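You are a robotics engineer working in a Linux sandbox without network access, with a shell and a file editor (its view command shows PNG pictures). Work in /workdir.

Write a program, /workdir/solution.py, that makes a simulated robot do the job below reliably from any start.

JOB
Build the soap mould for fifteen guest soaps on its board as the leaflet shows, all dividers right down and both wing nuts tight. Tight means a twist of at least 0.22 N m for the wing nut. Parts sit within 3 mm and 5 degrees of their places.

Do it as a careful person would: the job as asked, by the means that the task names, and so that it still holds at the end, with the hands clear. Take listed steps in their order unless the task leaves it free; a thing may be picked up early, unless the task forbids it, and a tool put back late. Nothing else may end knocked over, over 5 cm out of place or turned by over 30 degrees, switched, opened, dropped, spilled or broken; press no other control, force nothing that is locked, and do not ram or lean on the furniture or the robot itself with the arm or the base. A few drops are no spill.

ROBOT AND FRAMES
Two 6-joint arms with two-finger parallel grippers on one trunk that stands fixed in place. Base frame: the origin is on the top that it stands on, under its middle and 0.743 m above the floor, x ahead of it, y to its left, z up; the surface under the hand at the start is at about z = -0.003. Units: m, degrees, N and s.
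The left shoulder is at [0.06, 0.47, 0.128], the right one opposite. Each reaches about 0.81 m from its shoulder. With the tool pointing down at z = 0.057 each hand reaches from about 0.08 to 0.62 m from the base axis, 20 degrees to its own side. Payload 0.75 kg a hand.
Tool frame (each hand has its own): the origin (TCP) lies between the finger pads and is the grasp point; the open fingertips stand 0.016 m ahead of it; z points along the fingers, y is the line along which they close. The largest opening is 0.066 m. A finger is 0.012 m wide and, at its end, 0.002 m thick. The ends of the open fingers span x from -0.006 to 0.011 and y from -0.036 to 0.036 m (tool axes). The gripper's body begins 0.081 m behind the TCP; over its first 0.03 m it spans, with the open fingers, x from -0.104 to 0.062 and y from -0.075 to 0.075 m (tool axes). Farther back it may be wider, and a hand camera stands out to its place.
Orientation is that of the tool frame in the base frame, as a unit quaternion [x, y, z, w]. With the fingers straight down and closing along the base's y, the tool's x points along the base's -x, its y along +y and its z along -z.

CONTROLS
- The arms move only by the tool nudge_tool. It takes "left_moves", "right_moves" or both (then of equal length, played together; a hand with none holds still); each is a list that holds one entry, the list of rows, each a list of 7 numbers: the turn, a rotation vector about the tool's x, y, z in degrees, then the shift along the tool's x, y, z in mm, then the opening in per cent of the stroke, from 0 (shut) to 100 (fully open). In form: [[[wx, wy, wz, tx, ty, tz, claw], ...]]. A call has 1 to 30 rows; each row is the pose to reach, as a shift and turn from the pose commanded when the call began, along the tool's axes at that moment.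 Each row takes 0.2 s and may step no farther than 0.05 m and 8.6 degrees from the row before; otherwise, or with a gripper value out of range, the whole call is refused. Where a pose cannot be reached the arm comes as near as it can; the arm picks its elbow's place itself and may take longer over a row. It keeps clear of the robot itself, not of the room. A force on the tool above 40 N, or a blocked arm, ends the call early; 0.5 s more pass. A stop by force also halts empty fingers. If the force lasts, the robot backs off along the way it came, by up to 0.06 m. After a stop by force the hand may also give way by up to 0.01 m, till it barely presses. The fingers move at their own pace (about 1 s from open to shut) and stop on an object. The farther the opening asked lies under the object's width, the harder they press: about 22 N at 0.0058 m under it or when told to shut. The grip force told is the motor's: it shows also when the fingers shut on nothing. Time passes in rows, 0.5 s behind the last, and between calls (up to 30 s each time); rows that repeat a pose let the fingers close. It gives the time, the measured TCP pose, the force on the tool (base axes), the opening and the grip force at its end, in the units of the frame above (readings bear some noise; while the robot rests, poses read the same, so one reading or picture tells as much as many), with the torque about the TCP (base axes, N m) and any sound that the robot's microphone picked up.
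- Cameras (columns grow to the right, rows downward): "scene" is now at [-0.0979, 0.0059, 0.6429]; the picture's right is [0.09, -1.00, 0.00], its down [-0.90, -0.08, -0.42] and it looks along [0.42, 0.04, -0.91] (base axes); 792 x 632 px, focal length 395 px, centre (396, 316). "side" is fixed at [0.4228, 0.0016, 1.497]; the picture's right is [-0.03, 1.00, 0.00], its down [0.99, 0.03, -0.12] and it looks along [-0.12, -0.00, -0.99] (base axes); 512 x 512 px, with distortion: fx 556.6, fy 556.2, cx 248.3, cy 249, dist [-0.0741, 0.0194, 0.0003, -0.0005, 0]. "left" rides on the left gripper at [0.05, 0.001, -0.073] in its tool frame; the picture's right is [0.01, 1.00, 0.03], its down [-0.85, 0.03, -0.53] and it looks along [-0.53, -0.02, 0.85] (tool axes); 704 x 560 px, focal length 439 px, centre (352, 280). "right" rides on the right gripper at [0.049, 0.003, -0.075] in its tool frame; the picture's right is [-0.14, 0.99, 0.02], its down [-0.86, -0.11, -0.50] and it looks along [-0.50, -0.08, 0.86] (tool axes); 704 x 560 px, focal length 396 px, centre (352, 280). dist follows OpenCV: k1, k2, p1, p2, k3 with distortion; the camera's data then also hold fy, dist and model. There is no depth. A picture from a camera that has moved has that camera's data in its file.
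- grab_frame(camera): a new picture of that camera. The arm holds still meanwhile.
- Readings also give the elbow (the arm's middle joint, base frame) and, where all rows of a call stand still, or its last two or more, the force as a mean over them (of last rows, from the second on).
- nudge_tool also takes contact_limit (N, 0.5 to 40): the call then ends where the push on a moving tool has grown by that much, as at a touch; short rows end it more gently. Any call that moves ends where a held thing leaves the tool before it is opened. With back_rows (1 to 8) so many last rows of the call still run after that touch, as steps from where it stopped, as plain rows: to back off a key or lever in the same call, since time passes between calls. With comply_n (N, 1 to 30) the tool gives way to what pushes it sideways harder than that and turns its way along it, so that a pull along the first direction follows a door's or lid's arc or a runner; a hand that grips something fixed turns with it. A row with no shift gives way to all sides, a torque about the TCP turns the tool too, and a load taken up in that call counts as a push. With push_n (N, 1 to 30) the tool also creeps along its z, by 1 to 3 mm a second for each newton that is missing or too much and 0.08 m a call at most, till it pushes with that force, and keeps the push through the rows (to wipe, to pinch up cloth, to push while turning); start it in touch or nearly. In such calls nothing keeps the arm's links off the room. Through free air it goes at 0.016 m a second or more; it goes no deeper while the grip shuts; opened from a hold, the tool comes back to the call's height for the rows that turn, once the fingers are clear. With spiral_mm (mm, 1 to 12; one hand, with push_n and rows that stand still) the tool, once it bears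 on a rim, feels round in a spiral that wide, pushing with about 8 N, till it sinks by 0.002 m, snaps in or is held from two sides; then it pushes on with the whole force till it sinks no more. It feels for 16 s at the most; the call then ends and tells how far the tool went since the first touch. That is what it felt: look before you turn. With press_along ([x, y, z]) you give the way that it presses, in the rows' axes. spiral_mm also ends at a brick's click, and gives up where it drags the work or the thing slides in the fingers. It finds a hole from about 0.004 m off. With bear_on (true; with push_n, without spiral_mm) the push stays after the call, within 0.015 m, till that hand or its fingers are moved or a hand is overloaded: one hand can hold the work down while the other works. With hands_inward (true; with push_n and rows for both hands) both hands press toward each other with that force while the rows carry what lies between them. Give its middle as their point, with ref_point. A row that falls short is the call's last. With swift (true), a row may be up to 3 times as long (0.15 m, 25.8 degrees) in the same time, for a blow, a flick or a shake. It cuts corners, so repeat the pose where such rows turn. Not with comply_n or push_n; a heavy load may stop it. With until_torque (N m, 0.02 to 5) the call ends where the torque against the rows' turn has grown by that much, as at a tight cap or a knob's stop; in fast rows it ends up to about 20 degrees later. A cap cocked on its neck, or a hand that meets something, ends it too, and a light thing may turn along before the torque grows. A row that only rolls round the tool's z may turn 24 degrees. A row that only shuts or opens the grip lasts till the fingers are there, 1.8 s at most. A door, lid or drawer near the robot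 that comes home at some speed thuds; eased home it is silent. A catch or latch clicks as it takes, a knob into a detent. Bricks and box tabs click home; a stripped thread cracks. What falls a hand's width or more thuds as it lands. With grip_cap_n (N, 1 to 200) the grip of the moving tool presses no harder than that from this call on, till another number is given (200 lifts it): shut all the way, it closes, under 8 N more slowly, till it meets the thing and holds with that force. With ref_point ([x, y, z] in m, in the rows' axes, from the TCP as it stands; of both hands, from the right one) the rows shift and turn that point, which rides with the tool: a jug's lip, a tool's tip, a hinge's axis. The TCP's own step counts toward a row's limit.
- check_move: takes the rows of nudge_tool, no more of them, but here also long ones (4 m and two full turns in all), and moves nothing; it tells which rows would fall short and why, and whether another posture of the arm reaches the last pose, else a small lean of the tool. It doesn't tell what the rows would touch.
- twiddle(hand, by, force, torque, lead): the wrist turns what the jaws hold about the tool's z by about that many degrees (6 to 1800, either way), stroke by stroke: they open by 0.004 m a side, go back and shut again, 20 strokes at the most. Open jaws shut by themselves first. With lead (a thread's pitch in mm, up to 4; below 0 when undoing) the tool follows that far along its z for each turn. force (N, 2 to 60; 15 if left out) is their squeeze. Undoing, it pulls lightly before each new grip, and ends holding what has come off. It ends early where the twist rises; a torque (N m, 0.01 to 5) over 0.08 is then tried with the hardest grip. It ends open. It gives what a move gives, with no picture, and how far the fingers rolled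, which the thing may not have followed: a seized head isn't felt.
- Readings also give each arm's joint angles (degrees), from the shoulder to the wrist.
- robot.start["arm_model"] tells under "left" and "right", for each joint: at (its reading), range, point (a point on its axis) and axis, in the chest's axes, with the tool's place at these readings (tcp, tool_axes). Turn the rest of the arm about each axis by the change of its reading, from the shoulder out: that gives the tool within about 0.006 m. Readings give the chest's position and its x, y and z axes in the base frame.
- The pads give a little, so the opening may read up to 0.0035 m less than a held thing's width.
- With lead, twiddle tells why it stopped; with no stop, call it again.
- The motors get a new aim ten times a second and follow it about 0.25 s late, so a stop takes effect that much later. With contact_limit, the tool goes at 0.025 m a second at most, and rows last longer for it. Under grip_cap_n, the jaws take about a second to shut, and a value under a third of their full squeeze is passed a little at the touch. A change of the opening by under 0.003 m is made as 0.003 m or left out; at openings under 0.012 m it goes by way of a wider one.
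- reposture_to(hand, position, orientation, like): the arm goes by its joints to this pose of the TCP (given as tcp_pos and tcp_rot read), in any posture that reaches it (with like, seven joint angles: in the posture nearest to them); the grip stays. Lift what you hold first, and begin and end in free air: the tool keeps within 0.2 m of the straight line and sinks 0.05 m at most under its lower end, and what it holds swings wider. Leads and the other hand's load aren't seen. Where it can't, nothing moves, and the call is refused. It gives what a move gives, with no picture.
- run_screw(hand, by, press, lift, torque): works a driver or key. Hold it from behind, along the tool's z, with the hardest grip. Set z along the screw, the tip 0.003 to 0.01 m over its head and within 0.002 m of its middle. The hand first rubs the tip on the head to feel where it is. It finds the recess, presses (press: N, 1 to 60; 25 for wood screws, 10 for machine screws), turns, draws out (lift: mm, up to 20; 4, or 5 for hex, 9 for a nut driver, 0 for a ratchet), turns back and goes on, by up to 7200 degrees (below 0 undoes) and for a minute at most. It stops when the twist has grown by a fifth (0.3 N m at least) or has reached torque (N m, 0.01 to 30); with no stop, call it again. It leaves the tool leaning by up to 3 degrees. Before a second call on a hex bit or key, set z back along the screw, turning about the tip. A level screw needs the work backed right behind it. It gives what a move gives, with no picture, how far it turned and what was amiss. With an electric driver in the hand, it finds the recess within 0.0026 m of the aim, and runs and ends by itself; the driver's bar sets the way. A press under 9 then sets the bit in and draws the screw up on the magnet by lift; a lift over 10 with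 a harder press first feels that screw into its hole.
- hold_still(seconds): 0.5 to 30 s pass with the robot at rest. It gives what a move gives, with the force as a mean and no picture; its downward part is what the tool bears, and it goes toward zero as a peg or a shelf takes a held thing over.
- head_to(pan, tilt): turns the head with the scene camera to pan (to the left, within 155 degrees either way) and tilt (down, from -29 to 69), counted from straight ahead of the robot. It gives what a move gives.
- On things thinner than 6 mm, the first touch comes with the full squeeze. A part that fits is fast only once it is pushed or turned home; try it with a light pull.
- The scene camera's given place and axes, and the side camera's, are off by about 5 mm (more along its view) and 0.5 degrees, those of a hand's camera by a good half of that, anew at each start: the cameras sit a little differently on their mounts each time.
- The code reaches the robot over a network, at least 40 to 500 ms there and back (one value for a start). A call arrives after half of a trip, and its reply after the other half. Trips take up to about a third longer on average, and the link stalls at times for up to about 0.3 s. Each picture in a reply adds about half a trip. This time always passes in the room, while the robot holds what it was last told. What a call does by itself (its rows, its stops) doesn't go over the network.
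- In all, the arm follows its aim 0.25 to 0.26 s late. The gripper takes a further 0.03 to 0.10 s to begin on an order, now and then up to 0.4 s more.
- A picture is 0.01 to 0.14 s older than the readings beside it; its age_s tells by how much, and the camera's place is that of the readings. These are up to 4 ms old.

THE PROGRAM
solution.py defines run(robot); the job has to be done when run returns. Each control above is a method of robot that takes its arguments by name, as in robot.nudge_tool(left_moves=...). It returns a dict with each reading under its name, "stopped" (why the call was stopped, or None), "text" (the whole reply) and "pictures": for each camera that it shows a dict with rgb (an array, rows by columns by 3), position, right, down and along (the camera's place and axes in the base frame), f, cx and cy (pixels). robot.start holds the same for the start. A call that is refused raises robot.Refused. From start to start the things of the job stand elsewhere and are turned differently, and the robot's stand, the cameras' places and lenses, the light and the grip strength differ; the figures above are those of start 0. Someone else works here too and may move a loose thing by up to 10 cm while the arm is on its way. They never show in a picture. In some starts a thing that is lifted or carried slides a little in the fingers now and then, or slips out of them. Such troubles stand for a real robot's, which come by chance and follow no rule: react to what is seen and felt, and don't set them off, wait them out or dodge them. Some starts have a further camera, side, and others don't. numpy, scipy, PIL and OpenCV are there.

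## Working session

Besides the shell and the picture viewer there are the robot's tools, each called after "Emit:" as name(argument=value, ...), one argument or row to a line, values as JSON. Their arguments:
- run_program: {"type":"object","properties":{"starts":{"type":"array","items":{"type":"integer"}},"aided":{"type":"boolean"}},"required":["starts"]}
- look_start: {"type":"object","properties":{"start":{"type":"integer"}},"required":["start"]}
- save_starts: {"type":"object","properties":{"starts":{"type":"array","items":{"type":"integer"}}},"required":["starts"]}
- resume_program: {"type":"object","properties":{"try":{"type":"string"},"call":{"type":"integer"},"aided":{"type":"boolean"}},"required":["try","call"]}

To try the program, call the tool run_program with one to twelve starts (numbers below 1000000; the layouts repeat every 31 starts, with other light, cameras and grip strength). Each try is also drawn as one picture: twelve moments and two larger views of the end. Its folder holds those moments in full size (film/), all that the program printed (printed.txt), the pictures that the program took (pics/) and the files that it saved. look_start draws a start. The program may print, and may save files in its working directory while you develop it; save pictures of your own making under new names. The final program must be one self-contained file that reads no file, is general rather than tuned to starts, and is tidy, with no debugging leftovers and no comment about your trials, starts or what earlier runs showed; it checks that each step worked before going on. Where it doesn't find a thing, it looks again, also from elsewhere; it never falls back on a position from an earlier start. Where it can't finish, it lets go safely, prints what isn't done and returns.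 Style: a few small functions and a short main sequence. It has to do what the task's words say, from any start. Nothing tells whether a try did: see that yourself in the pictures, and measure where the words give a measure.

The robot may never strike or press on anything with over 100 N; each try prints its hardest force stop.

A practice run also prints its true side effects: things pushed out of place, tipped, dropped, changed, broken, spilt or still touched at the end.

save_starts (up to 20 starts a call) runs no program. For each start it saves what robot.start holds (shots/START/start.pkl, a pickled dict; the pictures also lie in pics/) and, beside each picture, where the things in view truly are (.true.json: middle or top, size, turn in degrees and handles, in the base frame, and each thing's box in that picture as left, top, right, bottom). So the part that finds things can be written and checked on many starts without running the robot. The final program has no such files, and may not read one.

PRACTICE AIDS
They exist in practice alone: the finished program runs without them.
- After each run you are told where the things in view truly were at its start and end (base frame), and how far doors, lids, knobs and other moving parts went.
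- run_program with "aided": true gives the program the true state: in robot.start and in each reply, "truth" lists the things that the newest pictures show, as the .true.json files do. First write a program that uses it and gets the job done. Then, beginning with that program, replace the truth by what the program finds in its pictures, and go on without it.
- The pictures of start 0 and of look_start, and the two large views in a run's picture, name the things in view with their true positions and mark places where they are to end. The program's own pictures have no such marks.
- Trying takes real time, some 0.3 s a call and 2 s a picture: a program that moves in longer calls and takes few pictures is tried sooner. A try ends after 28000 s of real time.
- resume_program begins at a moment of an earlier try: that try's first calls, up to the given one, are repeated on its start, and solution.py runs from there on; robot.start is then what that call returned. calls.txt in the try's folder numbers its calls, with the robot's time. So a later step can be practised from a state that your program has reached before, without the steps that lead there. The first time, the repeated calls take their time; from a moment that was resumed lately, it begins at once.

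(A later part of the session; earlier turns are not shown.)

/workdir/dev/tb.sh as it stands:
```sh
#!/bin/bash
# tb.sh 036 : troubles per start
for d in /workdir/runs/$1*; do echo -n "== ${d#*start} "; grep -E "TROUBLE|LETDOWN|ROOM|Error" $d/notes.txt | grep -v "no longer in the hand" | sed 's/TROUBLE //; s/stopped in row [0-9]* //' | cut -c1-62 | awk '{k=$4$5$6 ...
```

```bash
cd /workdir && dev/tb.sh 037
```

```text
== 39 790: insert 1 the part has not stayed down in its place;
== 43 260: ROOM [left [200.0 80.0 -10.6]];262: make_room 1 the part is no longer where it was;474: ROOM [left [200.0 80.0 -9.0]];476: make_room 2 the part is no longer where it was;596: fetch 1 no hand can bring the end wall to its place;
== 45 1845: fetch 1 (left hand): the held thing left the tool; the c;1853: LETDOWN [291.5 270.3 63.1];
== 46 51: fetch 1 no hand can bring the long wall to its place;
== 47 1704: fetch 1 no hand can bring the clamp bar to its place;
== 48 
== 49 226: ROOM [left [320.0 360.0 -.58]];1661: fetch 1 the part is no longer where it was;1665: LETDOWN [398.0 184.3 8.3];
== 51 
== 53 385: ROOM [right [200.0 -160.0 -16.0]];
== 54 277: fetch 1 (left hand): the held thing left the tool; the co;283: LETDOWN [371.1 230.6 7.1];2999: LETDOWN [160.2 -80.4 -2.2];3005: LETDOWN [577.9 -528.7 -3.9];3011: LETDOWN [162.2 -79.1 -4.9];3017: fetch 1 no hand can get at the wing nut;3021: LETDOWN [582.2 -540.5 -4.8];3040: LETDOWN [169.0 -505.5 -4.1];3059: LETDOWN [169.4 -539.9 -8.7];3084: fetch 2 no hand can get at the wing nut;3140: fetch 3 the part is no longer where it was;4542: LETDOWN [161.5 -513.7 -8.9];4557: fetch 1 no hand can get at the wing nut;4560: LETDOWN [313.5 -349.6 -9.1];4598: fetch 2 no hand can get at the wing nut;4601: LETDOWN [159.0 -415.6 -8.8];4631: fetch 3 no hand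 can get at the wing nut;4698: fetch 4 the part is no longer where it was;4716: fetch 5 no hand can get at the wing nut;4719: LETDOWN [157.1 -410.0 -8.6];4795: fetch 6 the part is no longer where it was;4810: fetch 7 no hand can get at the wing nut;4825: LETDOWN [161.9 -450.0 -8.7];4838: fetch 9 no hand can get at the wing nut;
== 55 
== 58 1785: fetch 1 the fingers did not close on the part 0.0;1791: LETDOWN [224.4 404.7 9.2];
```

```bash
cd /workdir && ls && wc -l src/* && cat build.sh && cat dev/m0.py && cat src/k_main.py
```

```text
__pycache__
build.sh
dev
pics
runs
shots
solution.py
src
src_bak1
src_bak2
start0
tmp
   78 src/a_geo.py
  126 src/b_shape.py
   36 src/c_parts.py
  142 src/d_fit.py
  135 src/d_zfind.py
   47 src/e_kin.py
  240 src/f_arm.py
  231 src/g_look.py
  122 src/h_plan.py
  250 src/i_move.py
  156 src/j_nuts.py
  109 src/k_main.py
 1672 total
#!/bin/sh
# build.sh [dev main file]
cd /workdir
cat src/*.py > solution.py
if [ -n "$1" ]; then cat dev/foot.py "$@" >> solution.py; fi
python3 -m py_compile solution.py && wc -l solution.py

# ---------------------------------------------------------------- the job

def withdraw(cell):
    """Takes both hands, the empty one first, out of whatever they were at and to their rest."""
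    for arm in sorted(cell.arms, key=lambda arm: bool(arm.load)):
        if arm.sent is not None:
            if not arm.load and arm.claw < OPEN:
                arm.set_claw(min(OPEN, arm.opening + 10))
            room = arm.room(arm.joints)
            if room < 20 * MM:
                backward = not arm.load and arm.room(arm.solve(arm.T @ BACK)) > room
                arm.line(arm.T @ BACK if backward else LIFT @ arm.T, .012)
        arm.park()


def insist(cell, tries, action, *arguments):
    """Does something; after any trouble it backs off and tries again."""
    for attempt in range(1, tries + 1):
        try:
            if attempt > 1:
                withdraw(cell)
            return action(*arguments)
        except Trouble as trouble:
            note('TROUBLE', action.__name__, attempt, str(trouble)[:90])
            if attempt == tries:
                raise
            cell.setbacks += 1


def empty_hands(cell):
    for arm in cell.arms:
        if arm.load:
            arm.other.park()
            lay_aside(arm)


def hemmed_in(cell, part, grasps):
    """Whether the long walls, once they stand on the board, would keep the fingers from a loose part."""
    others = cell.mould + [Body(place.shape, cell.board.T @ place.poses[0]) for place in PLACES[:2]]
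    return (clearance([part], cell.mould) < AMPLE
            and np.min([access(arm, part, grasps, part.T, spare=24, others=others) + grasps.costs for arm in cell.arms]) > 4)


def make_room(cell, part):
    """Moves a part that lies too near the board to a free spot."""
    empty_hands(cell)
    grasps = Grasps(grabs() if part.shape is NUT else grasps_across(part.shape))
    if not hemmed_in(cell, part, grasps):
        return
    if not inspect(cell, part):
        raise Trouble('the part beside the board is not there')
    plain = Grasps(way for way in zip(grasps.poses, grasps.widths, grasps.costs) if way[2] < 1.1 and (part.T @ way[0])[2, 2] < -.5)
    move = best_move(cell, part, plain, free_spots(cell, part, pose((0, 0, part.T[2, 3]), part.T)), [(arm, plain, 0) for arm in cell.arms])
    note('ROOM', move and (move.arm.side, move.T[:3, 3] / MM))
    if move:
        pick_up(part, move)
        put_down(move.arm, move.T)


def fetch(cell, place):
    """Brings a part into this place; a nut is set on the table until it stands ready for the hand that puts it on."""
    empty_hands(cell)
    for _ in range(5):
        part = pick_out(cell, place)
        part.tries += 1
        steps = (plan_nut if part.shape is NUT else plan)(cell, part, place)
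        note('PLAN', place.name, [(a.side, (g @ TIP)[0, 3].round(3), round(np.arccos(-g[2, 2]) / DEG)) for a, g, _, _ in steps], steps[-1].T[:3, 3] / MM if part.shape is NUT else '')
        pick_up(part, steps[0], not place.guides(part, steps[-1].T))
        for giving, taking in zip(steps, steps[1:]):
            insist(cell, 3, hand_over, giving, taking)
        arm, _, _, T = steps[-1]
        if T[2, 3] > cell.board.T[2, 3] - MM:
            return insist(cell, 3, insert, arm, place, T)
        put_down(arm, T)
        part.tries = 0
    raise Trouble(f'the {place.name} does not stand up')


def build(cell):
    insist(cell, 2, withdraw, cell)
    survey(cell)
    for arm in cell.arms:
        insist(cell, 3, calibrate, arm)
    for part in cell.loose:
        if part.shape not in (*DIVIDERS, JAR):
            with suppress(Trouble):
                insist(cell, 2, make_room, cell, part)
    for place in PLACES:
        insist(cell, 10, fetch, cell, place)
        if place.shape is NUT:
            insist(cell, 4, tighten, cell, place)
        cell.setbacks = 0
        cell.picture('scene'); note('DONE', place.name)
        yield place


def run(robot):
    cell, done = Cell(robot), []
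    try:
        done.extend(build(cell))
    except Trouble as trouble:
        print(f'Given up: {trouble}.')
    try:
        insist(cell, 3, empty_hands, cell)
        insist(cell, 3, withdraw, cell)
    except Trouble as trouble:
        print(f'The hands are not clear: {trouble}.')
    undone = [place.name for place in PLACES if place not in done]
    print('Not done: ' + ', '.join(undone) if undone else 'The mould is built and both wing nuts are tight.')
```

```bash
cd /workdir && cat src/h_plan.py src/i_move.py
```

```text
# ---------------------------------------------------------------- choosing grasps

TIP, PADS, BACK, LIFT = shift(3.85, 0, 17.2), shift(2, 0, 9), shift(z=-50), shift(z=65)
Step = namedtuple('Step', 'arm grasp width T')  # an arm, its grasp, the opening that this gives, and where the part goes


class Grasps:
    """Ways to hold a part: the tool's pose in its frame, the least and most opening (mm) and what speaks against it."""

    def __init__(self, ways):
        self.poses, self.widths, self.costs = map(np.array, zip(*ways))

    def apart(self):
        """Which pairs of grasps leave room between the two hands, also while one of them draws back."""
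        solids = [np.vstack([apply(finger.T, corners) for finger in fingers(np.eye(4), 40)]) for corners in FINGER.corners]
        ways = unit(np.array([way for way in product((-2, -1, 0, 1, 2), repeat=3) if 2 in np.abs(way)], float))
        extents = [spots_of(self.poses, np.r_[corners, apply(BACK, corners)]) @ ways.T for corners in solids + HAND.corners]
        lows, highs = (np.float32([extreme(extent, axis=1) for extent in extents]) for extreme in (np.min, np.max))
        return np.array([(low[:, None, None] - highs).max(3).min((0, 1)) > 13 * MM for low in np.swapaxes(lows, 0, 1)])


def grasps_across(shape):
    """The ways to hold a long part across its thickness or its height."""
    length = shape.size[0] / MM
    for roll in (0, 90, 180, 270):
        width, height = shape.size[[2, 1] if roll % 180 else [1, 2]] / MM
        depth = 10.5 if shape is BAR and not roll else min(22, height - .5)
        for x, tilt, flip in product(np.arange(-4, 5) * (10 if length < 150 else 11), range(-60, 61, 15), (0, 180)):
            tip = shift(x, 0, height / 2 - depth + 5 * abs(np.sin(tilt * DEG))) @ turn(y=180 + tilt) @ turn(z=flip)
            cost = (tilt / 45) ** 2 + (x * np.prod(shape.size) / 4e-3) ** 2 + abs(x) / 100
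            yield pose(shape.middle) @ turn(x=roll) @ tip @ inv(TIP), (width - 2.2, width + 2), cost


def ends(part, T):
    """How far, in mm and in its axes, the part's two lower ends are from where they would be at T."""
    points = np.outer([-.5, .5], part.shape.size * [1, 0, 0])
    return (apply(inv(T) @ part.T, points) - points) / MM


class Place:
    """Where a part belongs on the board, and over how many millimetres it slides into that place."""

    def __init__(self, name, shape, T, slide, flips=(0,)):
        self.name, self.shape, self.slide = name, shape, slide
        self.poses = [T @ turn(z=flip) for flip in flips]

    def guides(self, part, goal):
        """Whether the part already stands well in the guides that lead to this goal."""
        off = ends(part, goal)
        return abs(off[:, :2]).max() < 7 and off[:, 2].max() < max(self.slide - 9, self.slide / 2)


def effort(arm, tools, above=LIFT):
    """How awkward it is to take or leave a part with the tool at these poses; infinite if the hand meets the table."""
    costs = np.max([strain(arm.solve(T)) for T in (tools, tools @ BACK, above @ tools)], axis=0)
    lowest = (tools[..., 2, :3] @ np.vstack(HAND.corners).T).min(-1) + tools[..., 2, 3]
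    return np.where((lowest > arm.cell.table + 8 * MM) & (tools[..., 2, 2] < -.45), costs, np.inf)


def access(arm, part, grasps, T, above=LIFT, spare=14, others=None):
    """What each grasp costs with the part at T and above it; infinite where the hand, opened by spare mm, can't be.

    The arms' thin foot plates count as table, on which the fingertips may come to rest.
    """
    sunk = arm.cell.table - apply(T, part.shape.points)[:, 2].min()
    tools = pose((0, 0, sunk * (sunk > -3.5 * MM))) @ T @ grasps.poses
    joints, costs = arm.solve(tools), effort(arm, tools, above)
    others = [body for body in others or arm.cell.things(part) if body.shape is not FOOT_PLATE]
    for k in np.flatnonzero(np.isfinite(costs)):
        bodies = arm.bodies(joints[k], min(OPEN, grasps.widths[k, 1] + spare))
        bodies.append(Body(HAND, tools[k] @ BACK))
        room = min(clearance(bodies[:2], others), clearance(bodies[2:], others) - 6 * MM) / MM
        costs[k] += 2 / (1 + room) if room > 0 and arm.allowed(joints[k]) else np.inf
    return costs + arm.cell.whim(len(costs)) / 3


def meetings(cell, shape):
    """Poses in the air above the board at which a part can change hands."""
    cube = Rotation.create_group('O').as_matrix()
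    turns = np.vstack([cube, about(2, np.pi / 4) @ cube, about(1, np.pi / 4) @ cube])
    return np.array([pose((.26, y, .22), R) @ pose(-shape.middle) for y in (-.08, 0, .08) for R in turns])


def plan(cell, part, place):
    """The steps that bring a part to its place, from hand to hand if need be."""
    grasps, hover = Grasps(grasps_across(part.shape)), shift(z=place.slide + 20)
    begun = [T for T in cell.board.T @ place.poses if place.guides(part, T)]
    goals = begun or cell.board.T @ place.poses
    picks = np.array([access(arm, part, grasps, part.T) for arm in cell.arms])
    puts = np.array([[access(arm, part, grasps, T, hover, 4) for T in goals] for arm in cell.arms])
    askew = ((grasps.poses @ PADS)[:, 0, 3] / (9 * MM)) ** 2 * (part.shape in DIVIDERS)  # they have to be pressed in
    stages = [puts.min(1) + grasps.costs + askew]  # the cost of holding the part so, with 0, 1, 2 changes of hands ahead
    if (picks + stages[0]).min() > 4 and not begun:
        spots, apart = meetings(cell, part.shape), np.where(grasps.apart(), 0, np.inf)
        holds = np.array([strain(arm.solve(spots[:, None] @ grasps.poses)) + strain(arm.solve(spots[:, None] @ grasps.poses @ BACK))
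                          + (1 - spots[:, None, 2, 2]) / 2 for arm in cell.arms]) / 2
        holds[:, (spots[:, None] @ grasps.poses)[..., 2, 2] > .1] = np.inf
        while len(stages) < 2 + np.isinf(picks + stages).all():
            stages.append(np.array([np.min([giver + (apart + taker + stages[-1][1 - a]).min(1)
                                            for giver, taker in zip(holds[a], holds[1 - a])], axis=0) for a in (0, 1)]) + grasps.costs + 1)
    totals = picks + stages
    if np.isinf(totals.min()):
        raise Trouble(f'no hand can bring the {place.name} to its place')
    changes, a, k = np.unravel_index(totals.argmin(), totals.shape)
    steps = []
    for stage in stages[:changes][::-1]:
        costs = holds[a][:, k, None] + holds[1 - a] + stage[1 - a] + apart[k]
        spot, then = np.unravel_index(costs.argmin(), costs.shape)
        steps.append(Step(cell.arms[a], grasps.poses[k], grasps.widths[k], spots[spot]))
        a, k = 1 - a, then
    plan.cost = totals.min()
    return steps + [Step(cell.arms[a], grasps.poses[k], grasps.widths[k], goals[puts[a, :, k].argmin()])]


PLACES = ([Place('long wall', LONG_WALL, turn(z=side) @ shift(y=-66), 22) for side in (0, 180)]
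          + [Place('end wall', END_WALL, turn(z=side) @ shift(y=-112), 45) for side in (90, 270)]
          + [Place('long divider', LONG_DIVIDER, shift(y=y), 45, (0, 180)) for y in LANES]
          + [Place('short divider', SHORT_DIVIDER, shift(x=x) @ turn(z=90), 52, (0, 180)) for x in CROSSINGS[::-1]]
          + [Place('clamp bar', BAR, shift(x, 0, 36) @ turn(z=90), 28, (0, 180)) for x in STUDS]
          + [Place('wing nut', NUT, shift(x, 0, 63) @ turn(z=90), 10, (0, 180)) for x in STUDS])


# ---------------------------------------------------------------- taking and fitting parts

def still_there(arm, part):
    """Takes a last look at a loose part from just above it."""
    before = part.T
    if part.shape is not NUT:
        return best_fit(arm, arm.view(), part, [shift(*step) @ before for step in 4 * np.r_[np.eye(4, 3), -np.eye(3)]])
    found = relocate(arm, arm.view(), part)
    if part.T[2, 2] > .9 and part.T[:3, 0] @ before[:3, 0] < 0:
        part.T = part.T @ turn(z=180)
    return found and norm(gap(before, part.T)[3:]) < 20 * DEG


def take(part, step):
    """Grips a part that lies there or that the other hand holds."""
    arm, grasp, width, _ = step
    giver = arm.other
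    arm.travel(arm.solve(part.T @ grasp @ BACK), OPEN)
    if giver.load is part:
        regrip(giver, arm.view())
    elif not still_there(arm, part):
        raise Trouble('the part is no longer where it was')
    under = part.points[:, 2].min() - min(finger.points[:, 2].min() for finger in fingers(part.T @ grasp, 0))
    tool = pose((0, 0, max(0, under - 1.5 * MM) * (giver.load is not part))) @ part.T @ grasp
    arm.line(tool @ shift(z=-28), claw=min(OPEN, width[1] + 14))
    arm.creep(tool)
    arm.set_claw(0)
    if not width[0] < arm.opening < width[1]:
        raise Trouble('the fingers did not close on the part %.1f' % arm.opening)
    arm.load, arm.grip = part, inv(arm.T) @ part.T
    arm.grip[1, 3] -= apply(arm.grip, part.shape.middle)[1]
    if giver.load is part:
        let_go(giver, 16)


def pick_up(part, step, lift=True):
    step.arm.other.park()
    take(part, step)
    if lift:
        step.arm.line(LIFT @ step.arm.T, .012)


def held(arm):
    if not arm.load:
        raise Trouble('the part is no longer in the hand')
    return arm.load


def hand_over(giving, taking):
    part = held(giving.arm)
    giving.arm.travel(giving.arm.solve(giving.T @ giving.grasp))
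    take(part, taking)


def let_go(arm, spare):
    arm.load = None
    arm.set_claw(min(OPEN, arm.opening + spare))
    arm.line(arm.T @ BACK, .012)


def looseness(part):
    """How far a held part may be off its supposed place in the fingers."""
    return spread(2, 1, 2, 3, 2, 3) if part.shape is NUT else spread(3, 1, 3, 1, 3, 1)


def slips(part, scale):
    """The ways in which a held part may have slid and turned in the fingers."""
    if part.shape is NUT:
        slides, turns = product(range(-4, 5), repeat=2), product(range(-14, 15, 7), range(-21, 22, 7), range(-14, 15, 7))
    else:
        slides = product(range(-10, 11), range(-7, 11))
        turns = [(0, angle, 0) for angle in np.arange(-15, 15.1, 1.5 * MM / part.shape.radius / DEG)]
    slides = np.array([shift(1.5 * scale * x, 0, 1.5 * scale * z) for x, z in slides])
    return (slides[:, None] @ [turn(*np.multiply(angles, scale)) for angles in turns]).reshape(-1, 4, 4)


def regrip(arm, view):
    """Finds out from a picture how the part sits in the fingers, even if it has slid."""
    part, pads, hands = arm.load, arm.T @ PADS, arm.cell.hands()
    clues, outcomes = Clues(view, hands), []
    for scale in (0, 1, 2.5):
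        trial = Body(part.shape, part.T)
        if scale:
            poses = pads @ slips(part, scale) @ inv(pads) @ part.T
            trial.T = clues.rank(part.shape, poses, scale * min(2 * MM, part.shape.radius / 20) / view.pixel(part.middle))[0][0]
        share, _ = fit([view], [trial], [Group([trial], pads, looseness(part))], arm.cell.things(part) + hands, (8, 4, 2))
        outcomes.append((share[0], trial.T))
        share, T = max(outcomes, key=lambda outcome: outcome[0])
        if scale and share > .65:
            break
    g = sh(gap(np.eye(4), inv(pads) @ T @ inv(part.T) @ pads))
    if abs(g).max() > 5 or share < .6: note('regrip', [o[0] for o in outcomes], g)
    if share < .45:
        raise Trouble('the part is not seen in the fingers')
    part.T, arm.grip = T, inv(arm.T) @ T


def watch(arm, T, shape):
    """Brings the free hand's camera to where it has a part at T in full sight, from the side and above."""
    distances = .17 + shape.size[0] / 5 + np.array([0, .04, .08])
    postures, (azimuth, elevation, distance) = viewpoints(arm, T[:3, 3], distances, (25, 35, 45), (0, 150, 180, 210), (14, 22, 30))
    aside = np.arcsin(np.clip(abs(np.cos(azimuth * DEG) * T[0, 1] + np.sin(azimuth * DEG) * T[1, 1]), 0, 1)) / DEG
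    tools, lens = forward(arm.shoulder, postures), View(arm.cell.first[arm.side], arm.mount)
    sight = cv2.distanceTransform(np.uint8(np.pad(~outline(lens, fingers(np.eye(4), OPEN)), 1)), cv2.DIST_L2, 3)
    corners = apply(T, box(-.5, .5, 0, 0, -.02, .025) * [shape.size[0], 0, 1])
    hidden = (sample(sight, lens.project(spots_of(inv(tools), corners))[0]) < 20).mean(1)
    costs = strain(postures) + abs(aside - 55) / 40 + abs(elevation - 35) / 30 + 8 * hidden + 10 * distance + 9 * (tools[:, 0, 3] > .42)
    return go_and_see(arm, postures, costs)


def gauge(arm, side):
    """Fits this hand's camera and the view from the side to the mould, and the held part to both pictures."""
    cell, part, own = arm.cell, arm.load, arm.view()
    hands, views = cell.hands(), [own, side]
    for body, place in zip(cell.mould[1:], PLACES):
        body.T = cell.board.T @ place.poses[0]
    cameras = [Group([own, part], arm.T, spread(1.5, 1.5, 1.5, .2, .2, .2)), Group([side], part.T, spread(2, 2, 2, .3, .3, .3))]
    fit(views[-1:], cell.mould, cameras[-1:], hands + [part], (8, 3))
    arm.seen_at(own)
    regrip(arm, own if part.shape is NUT else side)
    groups = [Group([part], arm.T @ TIP, looseness(part)), *cameras]
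    groups += [Group([body], body.T, spread(.4, .4, .1, .2, .05, 2 if body.shape is BAR else .1)) for body in cell.mould[1:]]
    gauge.dbg = fit(views, [part] + cell.mould, groups, hands, (10, 5, 2))[0]
    for hand, view in zip((arm, arm.other), views):
        hand.seen_at(view)
    arm.grip = inv(arm.T) @ part.T


def sink(arm, millimetres):
    """The turn of the shoulder that lowers the hand by so much."""
    return np.array([0, millimetres * MM / norm((arm.T[:3, 3] - arm.shoulder)[:2]), 0, 0, 0, 0])


def align(arm, entry):
    """Holds the part just above where lowering the arm from the shoulder takes it to the entry pose."""
    goal = arm.solve(entry @ inv(arm.grip)) - sink(arm, 7)
    levers = np.array([HAND_LENGTH, HAND_LENGTH, arm.load.shape.size[0] / 2])
    for k in range(12):
        if abs(arm.joints - goal).max() > DEG or ends(arm.load, entry)[:, 2].min() < 3:
            arm.drive([goal - sink(arm, 4), goal])
        *moved, now = forward(arm.shoulder, arm.joints + 1e-4 * np.eye(7, 6)[[1, 3, 4, 5, 6]]) @ arm.grip
        slopes = np.array([gap(now, T) / 1e-4 for T in moved]).T
        change = np.linalg.solve(slopes[[0, 1, 2, 5]], gap(now, entry)[[0, 1, 2, 5]])[1:]
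        off = abs(change) * levers > (.18 + .025 * k) * MM
        if not off.any():
            break
        arm.dither(arm.joints + np.r_[0, 0, 0, change * off], np.r_[0, 0, 0, off])


def ease(arm, goal, swing):
    """Goes to these joint angles while the wrist wiggles the hand every way, by swing degrees."""
    ways = np.sign((goal - arm.joints).round(5)) * [1, 1, 1, 0, 0, 0]
    wiggle = swing * DEG * np.sin(np.outer([*range(14), 0, 0], [0, 0, 0, 1.57, 1.05, 2.3]))
    path = [*np.linspace(arm.joints, goal, 10), *[goal] * 6]
    arm.send([arm.command(joints, ways) + aside for joints, aside in zip(path, wiggle)])


def enter(arm, mouth):
    """Sets both ends of the held part a few millimetres into their guides. Tells whether the cameras see them in."""
    align(arm, seat(arm.cell, arm.load.shape, mouth))
    gauge(arm, arm.other.view())
    entry = seat(arm.cell, arm.load.shape, mouth)
    align(arm, entry)
    arm.drive(np.linspace(arm.joints, arm.joints + sink(arm, ends(arm.load, entry)[:, 2].mean() + 5), 6)[1:])
    for swing in (.5, .8, 0):
        gauge(arm, arm.other.view())
        e = ends(arm.load, entry)
        if e[:, 2].max() > -2: push_home.L.append('no' if swing else 'NO' + fmt([e[0, 0], e[:, 1], e[:, 2]]))
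        if e[:, 2].max() < -2:
            return True
        if swing:
            ease(arm, arm.solve(entry @ shift(np.clip(e[0, 2] - e[1, 2], -3, 3) / 2, 0, -6) @ inv(arm.grip)), swing)
    return False


def push_home(arm, goal):
    """Presses the part down its guides in stages, a wall along their outer side, as far as it goes.

    A divider fits tightly, so the command runs ahead by as much as the arm has given way.
    At a hitch the part is relieved and shaken straight.
    """
    part, hitches, relaxed, grip = arm.load, 0, arm.lead, arm.grip
    outward, enough = 2.5 * (part.shape in WALLS), 2.5 if part.shape is NUT else .3 if part.shape in DIVIDERS else .9
    height = ends(part, goal)[:, 2].mean()
    while height > enough + .5 * min(hitches, 3) and hitches < 6 and abs(ends(part, arm.T @ grip)).max() < 12:
        target = arm.solve(goal @ shift(0, -outward, height - 11 if height > 9 else -5) @ inv(arm.grip))
        ease(arm, target, .3 + .1 * hitches)
        arm.lead = arm.lead + .8 * (target - arm.joints) * (part.shape in DIVIDERS)
        gauge(arm, arm.other.view())
        before, height = height, ends(part, goal)[:, 2].mean()
        hitches += height > before - 2
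        push_home.L.append('%.0f/%.0f' % (height, arm.read('force')[2]) + fmt(ends(part, goal).mean(0)[:2]) * int(height > before - 2))
        if height > enough and arm.read('force')[2] > (15 if height > before - 2 else 24):
            arm.lead = relaxed
            ease(arm, arm.solve(goal @ shift(z=height + 1) @ inv(arm.grip)), .6)


def leave(arm, part, goal):
    """Lets go of a part in its place, and makes sure that it stays right down."""
    cell, arm.load, arm.lead = arm.cell, None, np.zeros(6)
    arm.drive([arm.joints])
    let_go(arm, 8)
    view, outcomes = arm.other.view(), []
    for trial in (Body(part.shape, goal), Body(part.shape, part.T)):
        groups = [Group([trial], trial.T, spread(.5, .5, 3, .2, 1, 5 if part.shape is NUT else .3)),
                  Group([view], goal, spread(1, 1, 1, .1, .1, .1))]
        outcomes.append((fit([view], [trial] + cell.mould, groups, cell.hands(), (6, 3, 2))[0][0], trial.T))
    share, part.T = max(outcomes, key=lambda outcome: outcome[0])
    note('LEFT', *push_home.L, share, ends(part, goal)[:, 2])
    proud = 6 if part.shape is NUT else min(2.2, .6 + .4 * part.tries) if part.shape in DIVIDERS else 2.2
    if share < .5 or ends(part, goal)[:, 2].max() > proud:
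        raise Trouble('the part has not stayed down in its place')
    cell.loose.remove(part)
    cell.mould.append(part)
    part.T = goal


def insert(arm, place, goal):
    """Fits the held part into its place while the other hand's camera watches."""
    part, above = held(arm), shift(z=place.slide)
    arm.other.park()
    push_home.L = []
    if not place.guides(part, goal):
        arm.travel(arm.solve(shift(z=20) @ above @ goal @ inv(arm.grip)))
    gauge(arm, watch(arm.other, above @ goal, part.shape))
    for _ in range(4):
        if place.guides(part, goal) or enter(arm, above @ goal):
            with suppress(Trouble):
                push_home(arm, goal)
            if place.guides(part, goal):
                return leave(arm, part, goal)
            arm.lead = np.zeros(6)
        arm.line(shift(z=10 - ends(held(arm), above @ goal)[:, 2].min()) @ arm.T, .005)
    raise Trouble(f'the {place.name} does not go in')


def seat(cell, shape, goal):
    """A part's place, shifted by as much as the parts that guide its ends are off theirs."""
    host, span = {END_WALL: (LONG_WALL, 59), LONG_DIVIDER: (END_WALL, 108), SHORT_DIVIDER: (LONG_DIVIDER, 19.5)}.get(shape, (None, 0))
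    if not host:
        return goal
    misses = []
    for end in apply(goal, np.array([[-span, 0, 0], [span, 0, 0]]) * MM):
        body = min((b for b in cell.mould if b.shape is host), key=lambda b: norm(b.middle - end))
        proper = min((cell.board.T @ T for place in PLACES if place.shape is host for T in place.poses), key=lambda T: norm(T - body.T))
        misses.append(np.clip((apply(body.T @ inv(proper), end) - end) @ goal[:3, :3] / MM, -1.3, 1.3))
    x, y, _ = np.mean(misses, axis=0)
    return goal @ shift(x, y) @ turn(z=(misses[1][1] - misses[0][1]) / max(2 * span, 110) / DEG)
```

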